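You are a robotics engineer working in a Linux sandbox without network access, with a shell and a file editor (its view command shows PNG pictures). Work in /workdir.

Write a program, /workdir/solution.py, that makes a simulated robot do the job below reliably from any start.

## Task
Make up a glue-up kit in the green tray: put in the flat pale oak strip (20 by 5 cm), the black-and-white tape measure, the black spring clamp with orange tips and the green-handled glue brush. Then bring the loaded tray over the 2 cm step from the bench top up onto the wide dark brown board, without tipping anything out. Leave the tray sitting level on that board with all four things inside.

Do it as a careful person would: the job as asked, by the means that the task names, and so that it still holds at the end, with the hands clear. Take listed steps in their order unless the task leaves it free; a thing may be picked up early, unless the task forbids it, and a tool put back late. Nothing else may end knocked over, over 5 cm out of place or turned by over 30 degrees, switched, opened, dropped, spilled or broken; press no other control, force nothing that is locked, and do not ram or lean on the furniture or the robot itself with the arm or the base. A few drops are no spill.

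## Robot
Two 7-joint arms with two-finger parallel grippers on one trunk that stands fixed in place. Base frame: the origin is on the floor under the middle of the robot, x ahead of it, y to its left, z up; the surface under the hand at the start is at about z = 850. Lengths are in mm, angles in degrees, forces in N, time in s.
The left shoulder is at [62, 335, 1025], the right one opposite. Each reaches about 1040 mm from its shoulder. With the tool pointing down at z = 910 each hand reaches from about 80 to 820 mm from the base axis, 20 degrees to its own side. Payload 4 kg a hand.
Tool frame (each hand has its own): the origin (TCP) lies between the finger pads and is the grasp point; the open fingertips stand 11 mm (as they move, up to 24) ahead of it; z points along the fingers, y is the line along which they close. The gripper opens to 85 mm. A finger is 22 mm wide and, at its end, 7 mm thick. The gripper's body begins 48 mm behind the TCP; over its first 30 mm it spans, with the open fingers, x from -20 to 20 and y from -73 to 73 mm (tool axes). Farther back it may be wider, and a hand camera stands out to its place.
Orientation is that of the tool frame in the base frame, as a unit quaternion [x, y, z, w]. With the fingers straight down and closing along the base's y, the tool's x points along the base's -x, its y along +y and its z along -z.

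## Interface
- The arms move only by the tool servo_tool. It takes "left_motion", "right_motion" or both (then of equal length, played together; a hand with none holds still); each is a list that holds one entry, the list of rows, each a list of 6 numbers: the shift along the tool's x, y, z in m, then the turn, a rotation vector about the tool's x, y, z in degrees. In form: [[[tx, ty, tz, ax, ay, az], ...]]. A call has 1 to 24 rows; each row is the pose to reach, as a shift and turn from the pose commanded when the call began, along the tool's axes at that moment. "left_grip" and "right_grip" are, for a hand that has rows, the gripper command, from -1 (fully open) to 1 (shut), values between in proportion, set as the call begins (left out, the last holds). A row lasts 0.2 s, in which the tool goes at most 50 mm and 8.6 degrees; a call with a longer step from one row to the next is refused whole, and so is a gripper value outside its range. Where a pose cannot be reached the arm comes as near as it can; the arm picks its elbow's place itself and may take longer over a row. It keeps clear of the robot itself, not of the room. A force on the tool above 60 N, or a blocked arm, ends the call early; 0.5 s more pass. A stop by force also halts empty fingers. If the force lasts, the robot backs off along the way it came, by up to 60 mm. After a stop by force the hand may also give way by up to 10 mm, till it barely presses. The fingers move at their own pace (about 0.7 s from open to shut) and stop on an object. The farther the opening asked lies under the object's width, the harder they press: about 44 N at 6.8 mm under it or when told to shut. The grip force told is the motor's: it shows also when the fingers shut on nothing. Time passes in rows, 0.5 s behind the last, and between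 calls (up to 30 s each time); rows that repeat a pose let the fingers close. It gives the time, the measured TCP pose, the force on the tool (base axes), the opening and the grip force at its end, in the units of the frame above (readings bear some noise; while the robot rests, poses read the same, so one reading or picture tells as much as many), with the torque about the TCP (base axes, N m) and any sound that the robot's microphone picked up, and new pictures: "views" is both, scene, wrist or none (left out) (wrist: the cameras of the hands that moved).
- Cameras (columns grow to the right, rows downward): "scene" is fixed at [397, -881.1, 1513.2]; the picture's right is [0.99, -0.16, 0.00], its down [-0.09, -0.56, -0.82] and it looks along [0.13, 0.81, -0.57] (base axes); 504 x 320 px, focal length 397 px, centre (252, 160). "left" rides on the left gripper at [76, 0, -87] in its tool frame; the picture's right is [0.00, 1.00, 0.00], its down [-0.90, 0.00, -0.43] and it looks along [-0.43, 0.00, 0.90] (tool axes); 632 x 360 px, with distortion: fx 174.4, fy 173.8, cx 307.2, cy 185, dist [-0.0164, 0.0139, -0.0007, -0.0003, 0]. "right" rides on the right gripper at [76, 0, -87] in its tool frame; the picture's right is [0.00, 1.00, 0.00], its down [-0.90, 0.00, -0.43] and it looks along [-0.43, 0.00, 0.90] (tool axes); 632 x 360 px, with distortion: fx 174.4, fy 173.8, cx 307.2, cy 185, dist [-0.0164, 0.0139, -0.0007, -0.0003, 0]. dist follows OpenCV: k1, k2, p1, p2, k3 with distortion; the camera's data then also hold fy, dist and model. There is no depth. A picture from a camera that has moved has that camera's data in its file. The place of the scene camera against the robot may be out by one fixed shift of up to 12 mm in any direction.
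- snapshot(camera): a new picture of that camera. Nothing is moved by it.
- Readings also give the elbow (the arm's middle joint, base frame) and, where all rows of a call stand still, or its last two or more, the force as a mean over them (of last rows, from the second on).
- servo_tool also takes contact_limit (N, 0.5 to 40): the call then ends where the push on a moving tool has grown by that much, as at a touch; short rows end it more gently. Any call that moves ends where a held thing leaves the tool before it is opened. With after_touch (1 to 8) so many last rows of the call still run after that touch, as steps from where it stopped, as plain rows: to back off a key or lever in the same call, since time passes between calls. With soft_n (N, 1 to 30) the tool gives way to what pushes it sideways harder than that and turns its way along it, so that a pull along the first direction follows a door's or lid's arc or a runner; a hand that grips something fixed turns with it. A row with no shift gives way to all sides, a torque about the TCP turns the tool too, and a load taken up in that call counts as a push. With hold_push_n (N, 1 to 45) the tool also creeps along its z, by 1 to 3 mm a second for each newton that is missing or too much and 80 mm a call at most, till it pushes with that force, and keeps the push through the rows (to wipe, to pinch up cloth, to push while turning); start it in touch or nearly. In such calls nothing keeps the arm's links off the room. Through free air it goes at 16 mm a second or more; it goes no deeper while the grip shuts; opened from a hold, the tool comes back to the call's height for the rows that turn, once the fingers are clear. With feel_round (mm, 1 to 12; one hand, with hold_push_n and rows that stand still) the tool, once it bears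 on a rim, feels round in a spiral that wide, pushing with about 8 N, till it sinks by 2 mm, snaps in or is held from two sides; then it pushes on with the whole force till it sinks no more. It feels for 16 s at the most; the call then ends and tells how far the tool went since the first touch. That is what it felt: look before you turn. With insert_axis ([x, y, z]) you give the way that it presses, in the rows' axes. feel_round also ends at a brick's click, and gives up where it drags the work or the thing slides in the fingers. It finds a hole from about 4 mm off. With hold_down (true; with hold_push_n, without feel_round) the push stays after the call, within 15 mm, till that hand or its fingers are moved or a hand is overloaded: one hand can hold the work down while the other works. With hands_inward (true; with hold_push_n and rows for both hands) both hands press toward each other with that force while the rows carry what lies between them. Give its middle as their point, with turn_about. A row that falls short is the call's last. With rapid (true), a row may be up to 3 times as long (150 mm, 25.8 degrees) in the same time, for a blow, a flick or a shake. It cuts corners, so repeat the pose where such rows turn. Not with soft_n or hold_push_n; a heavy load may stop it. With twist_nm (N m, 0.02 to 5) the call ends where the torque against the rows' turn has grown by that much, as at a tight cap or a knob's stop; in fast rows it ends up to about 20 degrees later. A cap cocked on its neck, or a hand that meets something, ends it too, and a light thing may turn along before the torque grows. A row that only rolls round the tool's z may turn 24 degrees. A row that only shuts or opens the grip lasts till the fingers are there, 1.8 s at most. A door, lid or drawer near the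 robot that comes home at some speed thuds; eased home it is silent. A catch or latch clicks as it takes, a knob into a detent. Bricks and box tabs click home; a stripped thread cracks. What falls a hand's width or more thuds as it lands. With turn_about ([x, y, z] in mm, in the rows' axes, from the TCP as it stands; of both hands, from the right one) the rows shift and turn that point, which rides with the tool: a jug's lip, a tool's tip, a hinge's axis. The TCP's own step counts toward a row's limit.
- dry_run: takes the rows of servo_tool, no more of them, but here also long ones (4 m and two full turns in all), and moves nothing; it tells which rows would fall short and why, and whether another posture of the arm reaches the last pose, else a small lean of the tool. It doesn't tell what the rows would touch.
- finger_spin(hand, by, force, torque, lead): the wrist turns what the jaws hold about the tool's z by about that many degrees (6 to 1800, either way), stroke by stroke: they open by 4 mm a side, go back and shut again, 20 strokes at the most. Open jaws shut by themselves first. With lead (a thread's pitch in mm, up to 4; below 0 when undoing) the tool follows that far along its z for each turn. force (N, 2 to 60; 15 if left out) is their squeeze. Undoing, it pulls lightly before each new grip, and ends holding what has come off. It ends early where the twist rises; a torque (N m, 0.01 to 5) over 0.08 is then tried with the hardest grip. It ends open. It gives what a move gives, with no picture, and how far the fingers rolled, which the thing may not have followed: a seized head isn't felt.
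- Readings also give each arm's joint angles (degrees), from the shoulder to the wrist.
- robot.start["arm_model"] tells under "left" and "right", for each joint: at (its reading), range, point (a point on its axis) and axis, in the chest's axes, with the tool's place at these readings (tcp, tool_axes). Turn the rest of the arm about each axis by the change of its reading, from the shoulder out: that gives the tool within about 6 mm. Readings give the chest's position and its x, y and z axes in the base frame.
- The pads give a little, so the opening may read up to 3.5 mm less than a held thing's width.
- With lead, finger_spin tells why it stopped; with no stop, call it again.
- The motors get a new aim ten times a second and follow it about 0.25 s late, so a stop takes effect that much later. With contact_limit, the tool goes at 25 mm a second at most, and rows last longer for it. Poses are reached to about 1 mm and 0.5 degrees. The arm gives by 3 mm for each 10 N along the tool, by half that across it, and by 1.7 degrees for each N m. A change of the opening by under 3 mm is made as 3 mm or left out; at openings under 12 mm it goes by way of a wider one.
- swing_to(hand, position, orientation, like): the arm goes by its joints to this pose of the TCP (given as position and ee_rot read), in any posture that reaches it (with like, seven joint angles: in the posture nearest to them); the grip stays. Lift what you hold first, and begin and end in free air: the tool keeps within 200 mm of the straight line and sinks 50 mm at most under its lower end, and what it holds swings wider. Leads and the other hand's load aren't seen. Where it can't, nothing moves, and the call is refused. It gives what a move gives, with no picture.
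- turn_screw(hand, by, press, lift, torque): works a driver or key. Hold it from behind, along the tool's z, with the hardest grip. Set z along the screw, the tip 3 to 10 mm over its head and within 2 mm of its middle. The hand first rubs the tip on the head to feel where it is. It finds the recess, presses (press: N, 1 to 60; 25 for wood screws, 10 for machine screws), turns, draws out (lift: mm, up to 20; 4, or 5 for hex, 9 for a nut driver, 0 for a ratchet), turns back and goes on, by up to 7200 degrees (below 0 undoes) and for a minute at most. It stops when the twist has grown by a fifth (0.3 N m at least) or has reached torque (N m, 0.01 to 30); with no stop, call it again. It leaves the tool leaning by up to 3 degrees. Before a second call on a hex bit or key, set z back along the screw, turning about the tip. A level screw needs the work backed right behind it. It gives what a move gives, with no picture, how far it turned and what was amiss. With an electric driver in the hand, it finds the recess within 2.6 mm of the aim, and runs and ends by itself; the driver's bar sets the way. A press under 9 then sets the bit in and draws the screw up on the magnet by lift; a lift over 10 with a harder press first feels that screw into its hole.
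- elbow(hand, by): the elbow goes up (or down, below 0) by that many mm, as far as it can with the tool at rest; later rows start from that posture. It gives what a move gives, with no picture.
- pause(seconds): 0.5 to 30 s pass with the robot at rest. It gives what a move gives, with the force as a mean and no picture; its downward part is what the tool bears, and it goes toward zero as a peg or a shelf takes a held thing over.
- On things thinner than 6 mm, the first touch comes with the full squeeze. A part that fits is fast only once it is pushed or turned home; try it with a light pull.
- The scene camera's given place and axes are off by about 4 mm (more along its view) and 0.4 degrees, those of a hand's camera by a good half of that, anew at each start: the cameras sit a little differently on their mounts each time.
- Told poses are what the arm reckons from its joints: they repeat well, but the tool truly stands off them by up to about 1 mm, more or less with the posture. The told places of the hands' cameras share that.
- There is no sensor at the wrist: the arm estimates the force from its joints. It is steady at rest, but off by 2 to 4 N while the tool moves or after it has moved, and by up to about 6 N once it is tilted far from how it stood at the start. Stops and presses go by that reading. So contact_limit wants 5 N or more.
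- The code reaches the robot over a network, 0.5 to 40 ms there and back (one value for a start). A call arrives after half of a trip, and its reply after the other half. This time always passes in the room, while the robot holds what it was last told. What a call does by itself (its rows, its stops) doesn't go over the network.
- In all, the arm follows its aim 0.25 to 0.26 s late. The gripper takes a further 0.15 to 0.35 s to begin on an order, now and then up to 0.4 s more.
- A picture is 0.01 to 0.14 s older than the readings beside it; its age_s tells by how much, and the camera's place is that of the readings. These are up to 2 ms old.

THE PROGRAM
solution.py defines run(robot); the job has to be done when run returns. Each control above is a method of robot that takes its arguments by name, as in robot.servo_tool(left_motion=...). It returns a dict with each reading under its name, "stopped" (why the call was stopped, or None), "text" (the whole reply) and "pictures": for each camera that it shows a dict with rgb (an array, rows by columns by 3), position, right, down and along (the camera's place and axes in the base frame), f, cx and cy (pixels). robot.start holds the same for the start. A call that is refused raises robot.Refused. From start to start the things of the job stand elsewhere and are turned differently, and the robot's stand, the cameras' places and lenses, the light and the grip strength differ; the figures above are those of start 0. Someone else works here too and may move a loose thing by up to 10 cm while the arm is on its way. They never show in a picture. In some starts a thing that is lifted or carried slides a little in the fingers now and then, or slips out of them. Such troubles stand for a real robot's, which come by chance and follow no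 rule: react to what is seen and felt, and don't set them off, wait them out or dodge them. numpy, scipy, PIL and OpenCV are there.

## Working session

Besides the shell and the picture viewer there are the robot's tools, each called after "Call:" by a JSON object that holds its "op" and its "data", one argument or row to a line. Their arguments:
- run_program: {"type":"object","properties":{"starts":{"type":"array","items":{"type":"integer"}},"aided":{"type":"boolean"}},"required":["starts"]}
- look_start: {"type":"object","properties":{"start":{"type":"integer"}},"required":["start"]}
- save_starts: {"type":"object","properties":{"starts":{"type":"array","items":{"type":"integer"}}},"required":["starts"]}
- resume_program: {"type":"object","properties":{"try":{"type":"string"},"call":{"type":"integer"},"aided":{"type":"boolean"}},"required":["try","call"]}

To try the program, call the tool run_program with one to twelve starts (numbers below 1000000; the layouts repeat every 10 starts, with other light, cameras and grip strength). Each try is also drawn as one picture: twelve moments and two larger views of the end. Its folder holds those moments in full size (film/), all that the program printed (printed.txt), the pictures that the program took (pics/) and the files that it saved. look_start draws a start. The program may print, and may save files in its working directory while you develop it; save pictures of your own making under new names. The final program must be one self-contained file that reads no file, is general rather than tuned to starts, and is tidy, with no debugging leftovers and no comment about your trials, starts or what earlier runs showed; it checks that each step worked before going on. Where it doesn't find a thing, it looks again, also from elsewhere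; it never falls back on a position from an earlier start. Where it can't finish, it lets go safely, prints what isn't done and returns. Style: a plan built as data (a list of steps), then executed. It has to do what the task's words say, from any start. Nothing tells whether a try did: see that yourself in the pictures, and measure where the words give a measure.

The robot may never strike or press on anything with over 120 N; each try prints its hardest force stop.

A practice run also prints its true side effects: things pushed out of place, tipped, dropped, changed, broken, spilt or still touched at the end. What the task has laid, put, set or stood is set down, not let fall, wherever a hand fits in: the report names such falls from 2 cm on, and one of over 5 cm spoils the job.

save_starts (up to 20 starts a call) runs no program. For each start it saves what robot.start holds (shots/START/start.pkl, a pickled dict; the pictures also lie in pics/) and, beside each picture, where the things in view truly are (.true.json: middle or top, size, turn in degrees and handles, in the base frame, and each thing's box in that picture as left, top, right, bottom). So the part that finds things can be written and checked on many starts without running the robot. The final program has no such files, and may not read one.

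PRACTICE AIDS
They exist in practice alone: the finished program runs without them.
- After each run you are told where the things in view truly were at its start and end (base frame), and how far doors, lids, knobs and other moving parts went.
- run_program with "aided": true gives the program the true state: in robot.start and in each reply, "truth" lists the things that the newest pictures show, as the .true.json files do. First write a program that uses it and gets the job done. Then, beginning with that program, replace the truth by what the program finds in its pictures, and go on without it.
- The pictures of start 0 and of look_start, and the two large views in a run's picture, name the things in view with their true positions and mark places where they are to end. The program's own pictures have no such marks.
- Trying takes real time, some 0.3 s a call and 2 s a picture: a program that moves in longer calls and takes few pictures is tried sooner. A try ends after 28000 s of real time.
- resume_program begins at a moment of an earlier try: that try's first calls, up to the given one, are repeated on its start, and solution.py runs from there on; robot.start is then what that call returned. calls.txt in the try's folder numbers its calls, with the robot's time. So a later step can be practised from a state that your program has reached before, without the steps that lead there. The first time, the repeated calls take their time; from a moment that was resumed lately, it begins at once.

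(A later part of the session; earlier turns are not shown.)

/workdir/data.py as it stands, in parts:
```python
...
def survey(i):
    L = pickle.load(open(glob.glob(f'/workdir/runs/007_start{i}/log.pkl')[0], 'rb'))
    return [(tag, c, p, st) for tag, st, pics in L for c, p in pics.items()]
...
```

View /workdir/v/h.png

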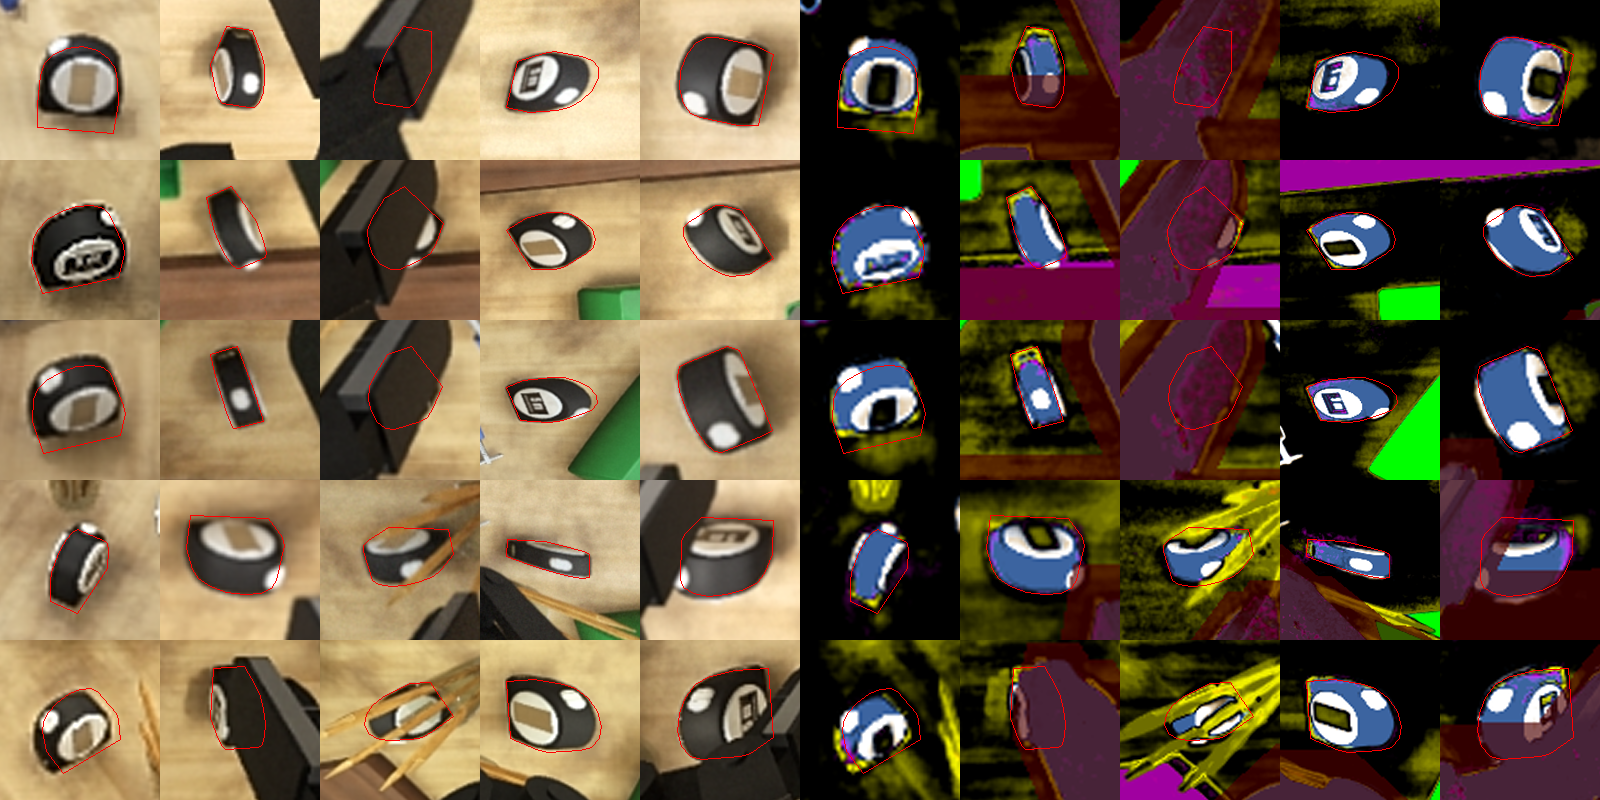

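```bash
cd /workdir; ls; ls dev; wc -l dev/*.py; cat dev/p0_head.py dev/p1_geom.py
```

```text
a.txt
b.txt
col.py
data.py
dev
mont.py
pics
proj.py
runs
shots
solution.py
start0
t1.py
t2.py
tr.py
v
vdev.py
base.py
e1.py
e2.py
e3.py
e4.py
e5.py
e6.py
p0_head.py
p1_geom.py
p2_view.py
p3_find.py
   64 dev/base.py
   25 dev/e1.py
   24 dev/e2.py
   45 dev/e3.py
   44 dev/e4.py
   20 dev/e5.py
   27 dev/e6.py
   15 dev/p0_head.py
  139 dev/p1_geom.py
  115 dev/p2_view.py
  193 dev/p3_find.py
  711 total
import dataclasses
import functools
import itertools
import math

import cv2
import numpy as np
from scipy.spatial.transform import Rotation

UPPER_ARM, FOREARM, WRIST_TO_TCP = 420.8, 314.4, 309.5

HANDS = ("left", "right")
BENCH = 850.0
WORK_AREA = (150, 1130, -560, 700)

# ---------------------------------------------------------------- geometry
# A hand pose is [x, y, z, heading, tilt, roll]: heading is the bearing of the tool's -x (away from
# its camera), tilt leans the fingers toward that bearing, roll leans them along the closing line.
# A thing's place is [x, y, z of its underside, yaw].

def spin(axis, degrees):
    """Rotation matrices about the base's x (0), y (1) or z (2)."""
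    a = np.radians(degrees)
    i, j = (axis + 1) % 3, (axis + 2) % 3
    m = np.zeros(np.shape(a) + (3, 3))
    m[..., axis, axis] = 1
    m[..., i, i] = m[..., j, j] = np.cos(a)
    m[..., j, i] = np.sin(a)
    m[..., i, j] = -np.sin(a)
    return m


def tool_axes(pose):
    pose = np.asarray(pose, float)
    return spin(2, pose[..., 3]) @ spin(1, -pose[..., 4]) @ spin(0, pose[..., 5]) * [-1, 1, -1]


def pose_of(position, quaternion):
    heading, pitch, roll = Rotation.from_matrix(
        Rotation.from_quat(quaternion).as_matrix() * [-1, 1, -1]).as_euler("ZYX", degrees=True)
    return np.array([*position, heading, -pitch, roll])


def from_tool(pose, points):
    """Tool-frame points in the base frame, for one pose or many."""
    pose = np.asarray(pose, float)
    return points @ np.swapaxes(tool_axes(pose), -1, -2) + pose[..., None, :3]


def from_thing(place, points):
    """Points in a thing's own frame in the base frame, for one place or many."""
    place = np.asarray(place, float)
    return points @ spin(2, -place[..., 3]) + place[..., None, :3]


def compose(place, local):
    """A place or hand pose that is given in a thing's frame, in the base frame."""
    place, local = np.asarray(place, float), np.asarray(local, float)
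    out = local + np.zeros(place.shape[:-1] + (1,))
    out[..., :3] = place[..., :3] + (spin(2, place[..., 3]) @ local[..., :3, None])[..., 0]
    out[..., 3] += place[..., 3]
    return out


def relative(place, other):
    """A place or hand pose that is given in the base frame, in a thing's frame."""
    out = np.array(other, float)
    out[..., :3] = (out[..., :3] - place[:3]) @ spin(2, place[3])
    out[..., 3] = wrap(out[..., 3] - place[3])
    return out


def wrap(degrees, period=360):
    return (degrees + period / 2) % period - period / 2


def raised(pose, by):
    out = np.array(pose, float)
    out[..., 2] += by
    return out


def backed(pose, by):
    """The pose drawn back along the fingers."""
    out = np.array(pose, float)
    out[..., :3] -= by * tool_axes(out)[..., 2]
    return out


def subdivide(way, step, turn):
    """The poses along a way, without its first, at most step mm and turn degrees apart."""
    out = []
    for a, b in zip(way[:-1], way[1:]):
        count = int(max(np.linalg.norm((b - a)[:3]) / step, np.abs(b - a)[3:].sum() / turn)) + 1
        out.extend(np.linspace(a, b, count + 1)[1:])
    return np.array(out)


def combinations(*axes):
    return np.array(list(itertools.product(*axes)), float)


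def box(x, y, z, pitch=None):
    """The corners of a box, or with pitch a lattice of points on its faces."""
    if pitch is None:
        return combinations(x, y, z)
    points = combinations(*(np.linspace(*r, int(abs(r[1] - r[0]) / pitch) + 2) for r in (x, y, z)))
    return points[((points == points.min(0)) | (points == points.max(0))).any(1)]


def fingertip(opening):
    """How far the fingertips stand ahead of the TCP."""
    return math.sqrt(57.15 ** 2 - (opening / 2 - 5.5) ** 2) - 32.7


def hand_boxes(opening):
    """The hand's bulk as boxes in the tool frame: first the fingers, then the body."""
    tip, half = fingertip(opening), opening / 2
    elbow = 61 + 12 * opening / 85
    finger = [((-11, 11), (half, half + 7), (tip - 7, tip)),
              ((-11, 11), (half, half + 12), (tip - 39, tip - 7)),
              ((-14, 14), (half, half + 29), (tip - 58, tip - 40)),
              ((-17, 17), (half + 10, (half + 29 + elbow) / 2), (tip - 75, tip - 56)),
              ((-20, 20), (30, elbow), (-88, tip - 70))]
    fingers = [(x, (side * y[0], side * y[1]), z) for x, y, z in finger for side in (1, -1)]
    body = [((-20, 20), (-40, 40), (-100, -48)), ((-38, 38), (-38, 38), (-310, -100)),
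            ((-55, -35), (-20, 20), (-120, -83)), ((38, 100), (-24, 24), (-122, -83)),
            ((35, 80), (-47, 47), (-172, -135))]
    return fingers, body


@functools.lru_cache(None)
def hand_points(opening, pitch):
    fingers, body = hand_boxes(opening)
    return np.vstack([box(*b, pitch) for b in fingers[:6]] + [box(*b, 30) for b in fingers[6:] + body])


def reach_margin(shoulder, pose):
    """How far (mm or degrees) the arm, elbow up, stays from its limits at these poses."""
    pose = np.asarray(pose, float)
    axes = tool_axes(pose)
    line = pose[..., :3] - WRIST_TO_TCP * axes[..., 2] - shoulder
    span = np.linalg.norm(line, axis=-1)
    ahead = line / span[..., None]
    above = [0, 0, 1] - ahead[..., 2:] * ahead
    above /= np.linalg.norm(above, axis=-1, keepdims=True) + 1e-9
    cos = np.clip((span ** 2 + FOREARM ** 2 - UPPER_ARM ** 2) / (2 * span * FOREARM), -1, 1)[..., None]
    forearm = (((cos * ahead - np.sqrt(1 - cos ** 2) * above)[..., None, :]) @ axes)[..., 0, :]
    bend = np.degrees(np.arccos(np.clip(forearm[..., 2], -1, 1)))
    twist = np.degrees(np.abs(np.arctan2(forearm[..., 1], forearm[..., 0])))
    return np.min([UPPER_ARM + FOREARM - 5 - span, span - 270, np.hypot(line[..., 0], line[..., 1]) - 120,
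                   114 - bend, bend - 12, 166 - twist], axis=0)
```

```bash
cd /workdir; cat dev/p2_view.py dev/p3_find.py
```

```text
# ---------------------------------------------------------------- pictures

def ramp(value, none, full):
    return np.clip((value - none) / (full - none), 0, 1)


def sample(image, pixels):
    """The image's values at these pixels (any leading shape), 0 outside it."""
    flat = pixels.reshape(-1, pixels.shape[-2], 2).astype(np.float32)
    out = cv2.remap(image, flat, None, cv2.INTER_LINEAR)
    return out.reshape(pixels.shape[:-1] + image.shape[2:])


def ground(area, cell, z):
    """A lattice of points over area (x from, x to, y from, y to), rows by y and columns by x."""
    x, y = np.meshgrid(np.arange(area[0], area[1], cell), np.arange(area[2], area[3], cell))
    return np.stack([x, y, np.full(x.shape, z)], -1).astype(np.float32)


class View:
    """One picture, with the robot masked out and its colours told against the bench's own."""

    def __init__(self, picture, robot_bulk):
        self.lens = picture
        self.eye = np.asarray(picture["position"], np.float32)
        self.axes = np.array([picture["right"], picture["down"], picture["along"]], np.float32).T
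        self.on_hand = "dist" in picture
        rgb = picture["rgb"].astype(np.float32)
        self.clear = self._unhidden(rgb, robot_bulk)
        self.tone = np.log((cv2.GaussianBlur(rgb, (0, 0), 0.6) + 4) / (self._bench_colour(rgb) + 4))
        self.maps = {}

    def pixels(self, points):
        local = (np.asarray(points, np.float32) - self.eye) @ self.axes
        depth = np.maximum(local[..., 2], 1e-3)
        x, y = np.clip(local[..., 0] / depth, -3, 3), np.clip(local[..., 1] / depth, -3, 3)
        if self.on_hand:
            k1, k2, p1, p2, k3 = (float(k) for k in self.lens["dist"])
            r2 = np.minimum(x * x + y * y, 6)
            scale = 1 + r2 * (k1 + r2 * (k2 + r2 * k3))
            x, y = (x * scale + 2 * p1 * x * y + p2 * (r2 + 2 * x * x),
                    y * scale + 2 * p2 * x * y + p1 * (r2 + 2 * y * y))
        return np.stack([self.lens["cx"] + self.lens["f"] * x,
                         self.lens["cy"] + self.lens.get("fy", self.lens["f"]) * y], -1)

    def weight(self, points):
        """How much this view counts at these points: 0 where hidden, more where it sees finely."""
        ray = np.asarray(points, np.float32) - self.eye
        far = np.linalg.norm(ray, axis=-1)
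        fine = self.lens["f"] / far * np.abs(ray[..., 2]) / far
        return sample(self.clear, self.pixels(points)) * fine * (1 if self.on_hand else 0.6)

    def _unhidden(self, rgb, robot_bulk):
        hidden = np.zeros(rgb.shape[:2], np.uint8)
        for points in robot_bulk:
            points = points[(points - self.eye) @ self.axes[:, 2] > 15]
            if len(points) > 2:
                cv2.fillConvexPoly(hidden, cv2.convexHull(self.pixels(points).astype(np.int32)), 1)
        hidden = cv2.dilate(hidden, np.ones((9, 9), np.uint8))
        hidden[[0, 1, -2, -1]] = hidden[:, [0, 1, -2, -1]] = 1
        return (1 - hidden).astype(np.float32)

    def _bench_colour(self, rgb):
        pixels = self.pixels(ground(WORK_AREA, 8, BENCH))
        seen = sample(rgb, pixels)[sample(self.clear, pixels) > 0.9]
        red, green, blue = seen.T
        wood = seen[(red > green) & (green > 1.12 * blue) & (green > 0.75 * red) & (red > 110)]
        return np.median(wood, axis=0) if len(wood) > 20 else np.float32([212, 186, 137])

    def colour(self, kind, blur=0):
        """How much each pixel looks like that kind of surface, from 0 to 1."""
        if (kind, blur) not in self.maps:
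            if blur:
                self.maps[kind, blur] = cv2.GaussianBlur(self.colour(kind), (0, 0), blur)
            elif kind == "tone":
                self.maps[kind, blur] = self.tone
            else:
                light = self.tone[..., 1]
                self.maps[kind, blur] = COLOURS[kind](light, self.tone[..., 0] - light, self.tone[..., 2] - light)
        return self.maps[kind, blur]


# Each rule takes a pixel's lightness, redness and blueness as logarithms against the bench's colour.
COLOURS = {
    "green": lambda l, r, b: ramp(-r - np.maximum(b, 0), 0.12, 0.45),
    "brown": lambda l, r, b: np.min([ramp(l, -0.22, -0.4), ramp(r + b, 0.07, 0.16), ramp(b, -0.08, 0),
                                     ramp(r, -0.02, 0.05), ramp(r, 0.4, 0.3)], axis=0),
    "orange": lambda l, r, b: ramp(r + 0.3 * np.minimum(b + 0.15, 0) + 0.25 * np.minimum(l + 0.3, 0), 0.11, 0.24),
    "grey": lambda l, r, b: np.min([np.maximum(ramp(b - r, 0.13, 0.3), ramp(l, -1.0, -1.5) * ramp(r, 0.1, 0)),
                                    ramp(b, 0.62, 0.48), ramp(r, -0.45, -0.3),
                                    np.maximum(ramp(l, 0.05, -0.1), ramp(b, 0.19, 0.25))], axis=0),
    "black": lambda l, r, b: ramp(l, -0.7, -1.2) * ramp(r, 0.12, 0) * ramp(r, -0.5, -0.35),
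    "white": lambda l, r, b: ramp(l, -0.45, -0.2) * ramp(b, 0.13, 0.22) * ramp(r, -0.35, -0.25),
    "pencil": lambda l, r, b: np.min([ramp(r, 0.04, 0.13), ramp(b, -0.1, -0.25), ramp(l, -0.1, -0.3)], axis=0),
    "oak": lambda l, r, b: np.min([ramp(b, 0.0, -0.08), ramp(b, -0.5, -0.35), ramp(r, -0.25, -0.15),
                                   ramp(r, 0.25, 0.17)], axis=0),
    "wood": lambda l, r, b: np.min([ramp(b - r, 0.25, 0.15), ramp(b + 0.8 * r, -0.38, -0.25), ramp(r, -0.25, -0.15),
                                    ramp(l, -1.5, -1.1)], axis=0),
}


def robot_bulk(readings, shoulders):
    """Both arms as a list of convex point clouds."""
    bulk = []
    for hand in HANDS:
        pose = pose_of(readings[hand + "_position"], readings[hand + "_ee_rot"])
        fingers, body = hand_boxes(min(readings[hand + "_finger_gap"], 85))
        bulk += [from_tool(pose, box(*b, 20)) for b in fingers + body[:3]]
        joints = [shoulders[hand] - [0, 0, 280], shoulders[hand], np.array(readings[hand + "_elbow"]),
                  backed(pose, WRIST_TO_TCP)[:3]]
        link = box(*[(-42, 42)] * 3)
        bulk += [np.vstack([a + link, b + link]) for a, b in zip(joints[:-1], joints[1:])]
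    return bulk


# ---------------------------------------------------------------- the things, and finding them

@dataclasses.dataclass(eq=False)
class Shape:
    """A thing as it lies: convex parts, each with its colour, and the ways to take hold of it."""
    parts: list             # (colour, corners in the thing's frame)
    period: float = 180     # it looks the same after this turn
    grips: tuple = ()       # (offsets along the jaws' line, jaws' bearing, width, fingertip height)
    marks: tuple = ()       # (colour, least share of the outline's area)
    by_edges: bool = False  # fitted by any edges rather than by those of its colour
    cell: float = 3

    def __post_init__(self):
        self.corners = np.vstack([corners for _, corners in self.parts])
        self.radius = np.hypot(*self.corners[:, :2].T).max()
        self.height = self.corners[:, 2].max()


def bar(a, b, half, z):
    """A level bar from a to b."""
    a, b = np.array(a, float), np.array(b, float)
    side = half * np.array([a[1] - b[1], b[0] - a[0]]) / np.linalg.norm(b - a)
    return np.array([[*(end + s * side), h] for end in (a, b) for s in (1, -1) for h in z])


def clamp_parts():
    half = [("orange", bar((-76, 38.5), (-32, 34.5), 5, (3, 20))),
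            ("grey", bar((-34, 27), (-5, 21.5), 6, (5, 18))),
            ("grey", bar((-5, 21.5), (46, 19), 6.5, (5, 18))),
            ("grey", bar((46, 19), (62, 12), 5, (6, 17)))]
    jaws = ("orange", box((54, 75), (-7.5, 7.5), (4, 19)))
    return half + [(colour, corners * [1, -1, 1]) for colour, corners in half] + [jaws]


def pencil_parts():
    return [("pencil", np.vstack([box((r - 3, r + 3), (-3, 3), (z,)) for r, z in ends]) @ spin(2, bearing))
            for bearing in range(0, 360, 60)
            for ends in (((24, 60), (31, 95)), ((31, 95), (39, 130)))]


TAPE_PROFILE = [(-33, 0), (33, 0)] + [(33.5 * math.cos(a), 33.5 + 33.5 * math.sin(a))
                                      for a in np.linspace(0, math.pi, 9)]
TAPE_MARKS = (("black", 0.15), ("white", 0.03))

# Each thing has one shape for each way it can lie.
SHAPES = {
    "tray": [Shape([("green", box((-119.5, 119.5), (-79.5, 79.5), (0, 50)))], cell=6)],
    "board": [Shape([("brown", box((-210, 210), (-70, 70), z)) for z in ((0, 22), (22,))],
                    marks=(("brown", 0.3),), by_edges=True, cell=6)],
    "cup": [Shape(pencil_parts(), period=60)],
    "strip": [Shape([("oak", box((-100, 100), (-25, 25), z)) for z in ((0, 18), (18,))],
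                    grips=(((0, -12, 12, -24, 24, -38, 38), 0, 50, 5),), marks=(("oak", 0.35),), by_edges=True)],
    "tape": [Shape([("grey", np.array([(u, v, z) for u, z in TAPE_PROFILE for v in (-16, 16)]))],
                   grips=(((0,), 0, 32, 27),), marks=TAPE_MARKS),
             Shape([("grey", np.array([(u, v - 33.5, z) for u, v in TAPE_PROFILE for z in (1, 32)]))], period=360,
                   grips=(((0,), 0, 67, 10), ((0,), 90, 68, 10)), marks=TAPE_MARKS)],
    "clamp": [Shape(clamp_parts(), period=360, grips=(((20, 26), 0, 57, 4),))],
    "brush": [Shape([("green", box((-30, 97), (-7, 7), (2, 11))), ("grey", box((-60, -31), (-7, 7), (2, 11)))],
                    period=360, grips=(((-5, 15, -25, 35, -45), 0, 16, 2.5),))],
}


@dataclasses.dataclass
class Sighting:
    shape: Shape
    place: np.ndarray
    quality: float      # the share of its outline that the pictures bear out
    seen: float         # how many whole outlines were in view


def fused(views, colour, points):
    """The views' weighted verdict on this colour at these points."""
    total = weights = 0
    for view in views:
        weight = view.weight(points)
        total = total + weight * sample(view.colour(colour), view.pixels(points))
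        weights = weights + weight
    return total / (weights + 0.01)


def footprint(corners, origin, cell, size):
    mask = np.zeros(size, np.uint8)
    hull = cv2.convexHull(np.round((corners[:, :2] - origin) / cell * 16).astype(np.int32))
    return cv2.fillConvexPoly(mask, hull, 1, shift=4)


def disc(cells):
    return cv2.getStructuringElement(cv2.MORPH_ELLIPSE, (2 * cells + 1, 2 * cells + 1))


def likely_places(shape, views, area, z, count):
    """Slides the shape's plan over the bench, at every turn, and gives the best matches."""
    cell, half = shape.cell, int(shape.radius / shape.cell) + 6
    wide = np.add(area, np.array([-1, 1, -1, 1]) * half * cell)
    layers = {}
    for colour, corners in shape.parts:
        layers.setdefault((colour, corners[:, 2].mean().round()), []).append(corners)
    maps = {key: fused(views, key[0], ground(wide, cell, z + key[1])) for key in layers}
    yaws = np.arange(0, shape.period, 6 if shape.radius > 60 else 15)
    scores = []
    for yaw in yaws:
        score = 0
        for key, parts in layers.items():
            inside = np.max([footprint(c @ spin(2, -yaw), -half * cell, cell, (2 * half + 1,) * 2) for c in parts], 0)
            ring = cv2.dilate(inside, disc(4)) - cv2.dilate(inside, disc(1))
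            kernel = np.float32(inside / inside.sum() - 0.8 * ring / ring.sum())
            score = score + cv2.matchTemplate(maps[key], kernel, cv2.TM_CCORR)
        scores.append(score)
    best, turn = np.max(scores, 0), np.argmax(scores, 0)
    places = []
    for _ in range(count):
        row, column = np.unravel_index(best.argmax(), best.shape)
        places.append(np.array([area[0] + column * cell, area[2] + row * cell, z, yaws[turn[row, column]]], float))
        cv2.circle(best, (int(column), int(row)), 8, -9, -1)
    return places


def outline(view, corners, place):
    """Points of a part's outline in this view (thing's frame), their outward normals and weights."""
    pixels = view.pixels(from_thing(place, corners))
    ring = cv2.convexHull(pixels, returnPoints=False)[:, 0]
    points, normals, lengths = [], [], []
    for a, b in zip(ring, np.roll(ring, -1)):
        edge, length = pixels[b] - pixels[a], np.linalg.norm(corners[b] - corners[a])
        count = int(min(length / 8, 16)) + 1
        normal = np.array([edge[1], -edge[0]]) / (np.linalg.norm(edge) + 1e-6)
        points.extend(np.linspace(corners[a], corners[b], 2 * count + 1)[1::2])
        normals.extend([normal * np.sign(normal @ (pixels[a] - pixels.mean(0)))] * count)
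        lengths.extend([length / count] * count)
    return np.array(points), np.array(normals), np.array(lengths)


def agreement(shape, views, place, trials, blur):
    """For each trial place, the share of the outline that the views bear out; and how much is in view."""
    total, weights, seen = np.zeros(len(trials)), 1e-6, 0
    for view in views:
        shown = whole = 0
        for colour, corners in shape.parts:
            points, normals, lengths = outline(view, corners, place)
            weight = lengths * view.weight(from_thing(place, points))
            whole, shown = whole + lengths.sum(), shown + lengths[weight > 0].sum()
            if not weight.any():
                continue
            pixels = view.pixels(from_thing(trials, points))
            image = view.colour("tone" if shape.by_edges else colour, blur)
            step = sample(image, pixels - 1.5 * blur * normals) - sample(image, pixels + 1.5 * blur * normals)
            if shape.by_edges:
                step = np.linalg.norm(step @ EDGE_MIX, axis=-1)
                step = step / (step + 0.08)
            total, weights = total + step @ weight, weights + weight.sum()
        seen += shown / whole
    return total / weights, seen


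# Turns a step in log red, green and blue into steps of lightness, redness and blueness.
EDGE_MIX = np.float32([[0, 1, 0], [0.5, -1, -1.5], [0, 0, 1.5]])


def fit(shape, views, place, reach=9.0):
    """Moves the shape from a rough place, by up to about reach, till its outline suits the views."""
    steps = combinations(*[range(-3, 4)] * 2, [0], range(-3, 4)) * [1, 1, 0, 57 / shape.radius]
    for step, blur in ((reach / 3, 1.6), (1.2, 1.0), (0.5, 1.0)):
        trials = place + steps * step
        share, seen = agreement(shape, views, place, trials, blur)
        best = np.argmax(share - 1e-4 * np.abs(steps).sum(1))
        place = trials[best]
    return Sighting(shape, place, share[best], seen)


def colour_share(sighting, views, colour):
    """The share of the thing's area in the pictures that has this colour."""
    total, weights = 0, 1e-6
    corners = from_thing(sighting.place, sighting.shape.corners)
    for view in views:
        inside = footprint(view.pixels(corners), 0, 1, view.clear.shape) * view.clear
        total, weights = total + (inside * view.colour(colour)).sum(), weights + inside.sum()
    return total / weights


def find(name, views, area, z=BENCH, count=4):
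    """The best sighting of the thing with its middle in this area and its underside at z, or None."""
    close = [view for view in views if view.on_hand]
    found = []
    for shape in SHAPES[name]:
        for place in likely_places(shape, views, area, z, count):
            sighting = fit(shape, close, place, 15)
            if sighting.seen < 0.6:
                sighting = fit(shape, views, place, 15)
            if sighting.seen > 0.35 and all(colour_share(sighting, views, c) > least for c, least in shape.marks):
                found.append(sighting)
    return sorted(found, key=lambda s: -s.quality)
```

```bash
cd /workdir; cat data.py vdev.py t1.py t2.py; cat dev/base.py; cat dev/e6.py; cat solution.py | tail -60
```

```text
import pickle, glob, json, numpy as np
from tr import truth as shot_truth
def layout(i):
    d = shot_truth(i % 10); 
    for k, v in shot_truth(i % 10 + 10).items(): d.setdefault(k, v)
    return d
def survey(i):
    L = pickle.load(open(glob.glob(f'/workdir/runs/007_start{i}/log.pkl')[0], 'rb'))
    return [(tag, c, p, st) for tag, st, pics in L for c, p in pics.items()]
def shot(i):
    s = pickle.load(open(f'/workdir/shots/{i}/start.pkl', 'rb'))
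    return [('start', c, p, s) for c, p in s['pictures'].items()]
from data import *
import os,time
for f in ('p0_head','p1_geom','p2_view','p3_find'):
    if os.path.exists(f'/workdir/dev/{f}.py'): exec(open(f'/workdir/dev/{f}.py').read())
SH={'left':np.array([60.,330,1025]),'right':np.array([60.,-330,1025])}
def mk(V): return [View(p,robot_bulk(st,SH)) for tag,c,p,st in V]
def false(v):
    im=np.zeros(v.tone.shape,np.float32)
    for k,c in dict(green=(0,255,0),brown=(160,0,160),orange=(0,0,255),grey=(160,100,60),white=(95,155,195),pencil=(0,128,128),oak=(0,110,110)).items():
        im+=v.colour(k)[...,None]*np.float32(c)
    im=im*(0.35+0.65*v.clear[...,None])+ (1-v.clear[...,None])*np.float32([0,0,50])
    return np.clip(im,0,255).astype(np.uint8)
NAMES={'tray':'green order tray','board':'short walnut board','cup':'pencil cup','strip':'oak offcut','tape':'tape measure','clamp':'spring clamp','brush':'glue brush'}
def true_place(n,t):
    p=np.array([*t['centre'][:2],t['foot_top_z'][0],t['yaw']],float)
    if n=='clamp': p=compose(p,[0,-21.5,0,0]); p[2]=t['centre'][2]-12
    return p
def err(n,s,t):
    d=relative(true_place(n,t),s.place); d[3]=wrap(d[3],s.shape.period); return d
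from vdev import *
import sys
for i in map(int,sys.argv[1:]):
    V=shot(i) if i<20 else survey(i)[:5]; vs=mk(V); T=layout(i); out=[]; t0=time.time()
    for n in NAMES:
        F=find(n,vs,WORK_AREA)
        if not F: out.append(f'{n}: NONE'); continue
        s=F[0]; e=err(n,s,T[NAMES[n]])
        other=[f.quality for f in F if np.hypot(*(f.place-s.place)[:2])>30]
        bad=np.hypot(e[0],e[1])>6 or abs(e[3])>(8 if n in('tape','cup') else 2.5) or s.shape is not SHAPES[n][0]
        out.append(f"{n} {s.quality:.2f}/{max(other,default=0):.2f}"+(f" !{SHAPES[n].index(s.shape)}({e[0]:.0f},{e[1]:.0f},{e[3]:.0f} s{s.seen:.1f})" if bad else ''))
    print(i,' | '.join(out),f'{time.time()-t0:.0f}s',flush=True)
from vdev import *
import sys
def crop(v,p,s,size=160,extra=None):
    c=v.pixels(from_thing(s.place,s.shape.corners)); m=c.mean(0); r=max(np.abs(c-m).max()*1.5,15)
    k=size/(2*r); M=np.float32([[k,0,size/2-k*m[0]],[0,k,size/2-k*m[1]]])
    im=cv2.warpAffine(np.ascontiguousarray(p['rgb'][:,:,::-1]) if extra is None else extra,M,(size,size),flags=cv2.INTER_CUBIC)
    for col,corners in s.shape.parts:
        q=v.pixels(from_thing(s.place,corners))@M[:,:2].T+M[:,2]
        cv2.polylines(im,[cv2.convexHull(q.astype(np.int32))],True,(0,0,255),1)
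    return im
if __name__=='__main__':
  rows=[]; n=sys.argv[1]
  for i in (20,21,22,24,26):
    V=survey(i)[:5]; vs=mk(V); T=layout(i)
    s=Sighting(SHAPES[n][0],true_place(n,T[NAMES[n]]),0,0); s.place[2]=850
    print(i,[(c,round(colour_share(s,vs,c),2)) for c in ('black','white','grey')],[np.round(err(n,Sighting(s.shape,p,0,0),T[NAMES[n]])) for p in likely_places(s.shape,vs,WORK_AREA,850,4)])
    rows.append(np.hstack([crop(v,x[2],s) for v,x in zip(vs,V)]+[crop(v,x[2],s,extra=false(v)) for v,x in zip(vs,V)]))
  cv2.imwrite('v/h.png',np.vstack(rows))
import numpy as np, cv2, pickle, time
from scipy.spatial.transform import Rotation as Rot

def pose(p, R):
    T = np.eye(4); T[:3, :3] = R; T[:3, 3] = p
    return T
def aim(p, heading=0., tilt=0.):
    R = Rot.from_euler('ZY', [heading, -tilt], degrees=True).as_matrix() @ np.diag([-1., 1., -1.])
    return pose(p, R)
def between(A, B, s):
    rv = Rot.from_matrix(A[:3, :3].T @ B[:3, :3]).as_rotvec()
    return pose(A[:3, 3] + s * (B[:3, 3] - A[:3, 3]), A[:3, :3] @ Rot.from_rotvec(s * rv).as_matrix())
def gap(A, B):
    return np.linalg.norm(A[:3, 3] - B[:3, 3]), np.degrees(Rot.from_matrix(A[:3, :3].T @ B[:3, :3]).magnitude())
def row(A, B):
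    D = np.linalg.inv(A) @ B
    return [*(D[:3, 3] / 1000).tolist(), *Rot.from_matrix(D[:3, :3]).as_rotvec(degrees=True).tolist()]
class Bot:
    def __init__(s, robot):
        s.r = robot; s.last = robot.start; s.log = []
        s.state = dict(robot.start)
        s.cmd = {h: s.at(h) for h in ('left', 'right')}
    def at(s, h):
        return pose(s.state[h + '_position'], Rot.from_quat(s.state[h + '_ee_rot']).as_matrix())
    def take(s, r):
        s.last = r; s.state.update(r); return r
    def move(s, h, way, step=45., turn=8., **kw):
        if isinstance(way, np.ndarray): way = [way]
        A = s.cmd[h]; pts = []
        for B in way:
            d, a = gap(A, B); n = max(1, int(np.ceil(max(d / step, a / turn))))
            pts += [between(A, B, (k + 1) / n) for k in range(n)]; A = B
        views = kw.pop('views', 'none')
        for i in range(0, len(pts), 20):
            part = pts[i:i + 20]
            r = s.take(s.r.servo_tool(**{h + '_motion': [[row(s.cmd[h], P) for P in part]]}, views=views if i + 20 >= len(pts) else 'none', **kw))
            s.cmd[h] = part[-1]
            if r['stopped'] or gap(s.at(h), part[-1])[0] > 5:
                print('STOP', h, str(r['stopped'])[:90], np.round(gap(s.at(h), part[-1]),1))
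                s.cmd[h] = s.at(h)
                break
        return r
    def grip(s, h, mm, n=1, **kw):
        return s.take(s.r.servo_tool(**{h + '_motion': [[[0.] * 6] * n], h + '_grip': float(np.clip(1 - 2 * mm / 85, -1, 1))}, **kw))
    def snap(s, c, tag=''):
        r = s.r.snapshot(camera=c)
        s.log.append((tag, c, r['pictures'][c], {h: s.at(h) for h in ('left', 'right')}, r.get('truth')))
        return r
    def save(s):
        pickle.dump(s.log, open('log.pkl', 'wb'))
def truth(r):
    t = r['truth']
    return {x['name']: x for x in (t['things'] if isinstance(t, dict) else t)}
def tip(g): return -32.7 + np.sqrt(57.15**2 - (g/2-5.5)**2)
def uv(c, yaw, u, v, z):
    a = np.radians(yaw); return np.array([c[0]+u*np.cos(a)-v*np.sin(a), c[1]+u*np.sin(a)+v*np.cos(a), z])
def up(T, z):
    T = T.copy(); T[2,3] = z; return T
def rep(b, h, tag, names=()):
    r = b.last; T = truth(r)
    print(tag, 't', r['t'], 'pos', r[h+'_position'], 'F', r[h+'_contact_force'], 'M', r[h+'_wrist_torque'], 'gap', r[h+'_finger_gap'], r[h+'_gripper_force'], 'STOPPED' if r['stopped'] else '')
    for n in names:
        t = T.get(n)
        if t: print('      ', n, t['centre'], t['yaw'], t['tilt'], t['foot_top_z'])
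import pickle
def run(robot):
    st = dict(robot.start); log=[]
    def keep(r, tag):
        log.append((tag, {k:v for k,v in st.items() if k not in ('pictures','text')}, r['pictures']))
    def go(h, way):
        a = pose_of(st[h+'_position'], st[h+'_ee_rot'])
        way=[np.array(w,float) for w in way]
        d = wrap(a[3]-way[0][3]); a[3]=way[0][3]+d
        pts = subdivide([a]+way, 45, 8)
        for i in range(0,len(pts),24):
            R = tool_axes(a)
            rows=[[*((p[:3]-a[:3])@R/1000).tolist(), *Rotation.from_matrix(R.T@tool_axes(p)).as_rotvec(degrees=True).tolist()] for p in pts[i:i+20 if False else i+24]]
            r = robot.servo_tool(**{h+'_motion':[rows]}); st.update(r); a = pts[min(i+23,len(pts)-1)]
        print(h, a, st[h+'_position'], st[h+'_joint angles'], st[h+'_elbow'], r['stopped'], r['t'])
    keep(robot.start,'start')
    L = pose_of(st['left_position'], st['left_ee_rot']); Rr = pose_of(st['right_position'], st['right_ee_rot'])
    lh = 180 if st['left_joint angles'][6] > 0 else -180
    go('left', [L, [640,300,1100,lh,-25,0]])
    go('right', [Rr, [660,-230,1100,-180,-25,0]])
    for c in ('left','right'):
        r = robot.snapshot(camera=c); st.update(r); keep(r,'survey')
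    go('left', [[640,300,1100,180,-25,0],[300,560,1130,220,0,0]])
    go('right', [[660,-230,1100,-180,-25,0],[240,-590,1130,-235,0,0]])
    for c in ('left','right','scene'):
        r = robot.snapshot(camera=c); st.update(r); keep(r,'park')
    pickle.dump(log, open('log.pkl','wb'))
              ((-14, 14), (half, half + 29), (tip - 58, tip - 40)),
              ((-17, 17), (half + 10, (half + 29 + elbow) / 2), (tip - 75, tip - 56)),
              ((-20, 20), (30, elbow), (-88, tip - 70))]
    fingers = [(x, (side * y[0], side * y[1]), z) for x, y, z in finger for side in (1, -1)]
    body = [((-20, 20), (-40, 40), (-100, -48)), ((-38, 38), (-38, 38), (-310, -100)),
            ((-55, -35), (-20, 20), (-120, -83)), ((38, 100), (-24, 24), (-122, -83)),
            ((35, 80), (-47, 47), (-172, -135))]
    return fingers, body


@functools.lru_cache(None)
def hand_points(opening, pitch):
    fingers, body = hand_boxes(opening)
    return np.vstack([box(*b, pitch) for b in fingers[:6]] + [box(*b, 30) for b in fingers[6:] + body])


def reach_margin(shoulder, pose):
    """How far (mm or degrees) the arm, elbow up, stays from its limits at these poses."""
    pose = np.asarray(pose, float)
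    axes = tool_axes(pose)
    line = pose[..., :3] - WRIST_TO_TCP * axes[..., 2] - shoulder
    span = np.linalg.norm(line, axis=-1)
    ahead = line / span[..., None]
    above = [0, 0, 1] - ahead[..., 2:] * ahead
    above /= np.linalg.norm(above, axis=-1, keepdims=True) + 1e-9
    cos = np.clip((span ** 2 + FOREARM ** 2 - UPPER_ARM ** 2) / (2 * span * FOREARM), -1, 1)[..., None]
    forearm = (((cos * ahead - np.sqrt(1 - cos ** 2) * above)[..., None, :]) @ axes)[..., 0, :]
    bend = np.degrees(np.arccos(np.clip(forearm[..., 2], -1, 1)))
    twist = np.degrees(np.abs(np.arctan2(forearm[..., 1], forearm[..., 0])))
    return np.min([UPPER_ARM + FOREARM - 5 - span, span - 270, np.hypot(line[..., 0], line[..., 1]) - 120,
                   114 - bend, bend - 12, 166 - twist], axis=0)


import pickle
def run(robot):
    st = dict(robot.start); log=[]
    def keep(r, tag):
        log.append((tag, {k:v for k,v in st.items() if k not in ('pictures','text')}, r['pictures']))
    def go(h, way):
        a = pose_of(st[h+'_position'], st[h+'_ee_rot'])
        way=[np.array(w,float) for w in way]
        d = wrap(a[3]-way[0][3]); a[3]=way[0][3]+d
        pts = subdivide([a]+way, 45, 8)
        for i in range(0,len(pts),24):
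            R = tool_axes(a)
            rows=[[*((p[:3]-a[:3])@R/1000).tolist(), *Rotation.from_matrix(R.T@tool_axes(p)).as_rotvec(degrees=True).tolist()] for p in pts[i:i+20 if False else i+24]]
            r = robot.servo_tool(**{h+'_motion':[rows]}); st.update(r); a = pts[min(i+23,len(pts)-1)]
        print(h, a, st[h+'_position'], st[h+'_joint angles'], st[h+'_elbow'], r['stopped'], r['t'])
    keep(robot.start,'start')
    L = pose_of(st['left_position'], st['left_ee_rot']); Rr = pose_of(st['right_position'], st['right_ee_rot'])
    lh = 180 if st['left_joint angles'][6] > 0 else -180
    go('left', [L, [640,300,1100,lh,-25,0]])
    go('right', [Rr, [660,-230,1100,-180,-25,0]])
    for c in ('left','right'):
        r = robot.snapshot(camera=c); st.update(r); keep(r,'survey')
    go('left', [[640,300,1100,180,-25,0],[300,560,1130,220,0,0]])
    go('right', [[660,-230,1100,-180,-25,0],[240,-590,1130,-235,0,0]])
    for c in ('left','right','scene'):
        r = robot.snapshot(camera=c); st.update(r); keep(r,'park')
    pickle.dump(log, open('log.pkl','wb'))
```

```bash
cd /workdir; ls v runs; python3 -c "
from vdev import *
ims=[]
for i in (20,22):
    V=survey(i)
    ims.append(np.hstack([cv2.resize(p['rgb'][:,:,::-1],(632,360)) for t,c,p,s in [V[0],V[3],V[4]]]))
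    print([(t,c) for t,c,p,s in V])
cv2.imwrite('v/a.png',np.vstack(ims))
"
```

```text
runs:
002_start0
003_start0
004_start0
005_start0
006_start0
007_start20
007_start21
007_start22
007_start23
007_start24
007_start25
007_start26
007_start27
007_start28
007_start29

v:
g.png
h.png
scene_a.png
scene_b.png
[('start', 'scene'), ('start', 'right'), ('start', 'left'), ('survey', 'left'), ('survey', 'right'), ('park', 'left'), ('park', 'right'), ('park', 'scene')]
[('start', 'scene'), ('start', 'right'), ('start', 'left'), ('survey', 'left'), ('survey', 'right'), ('park', 'left'), ('park', 'right'), ('park', 'scene')]
```

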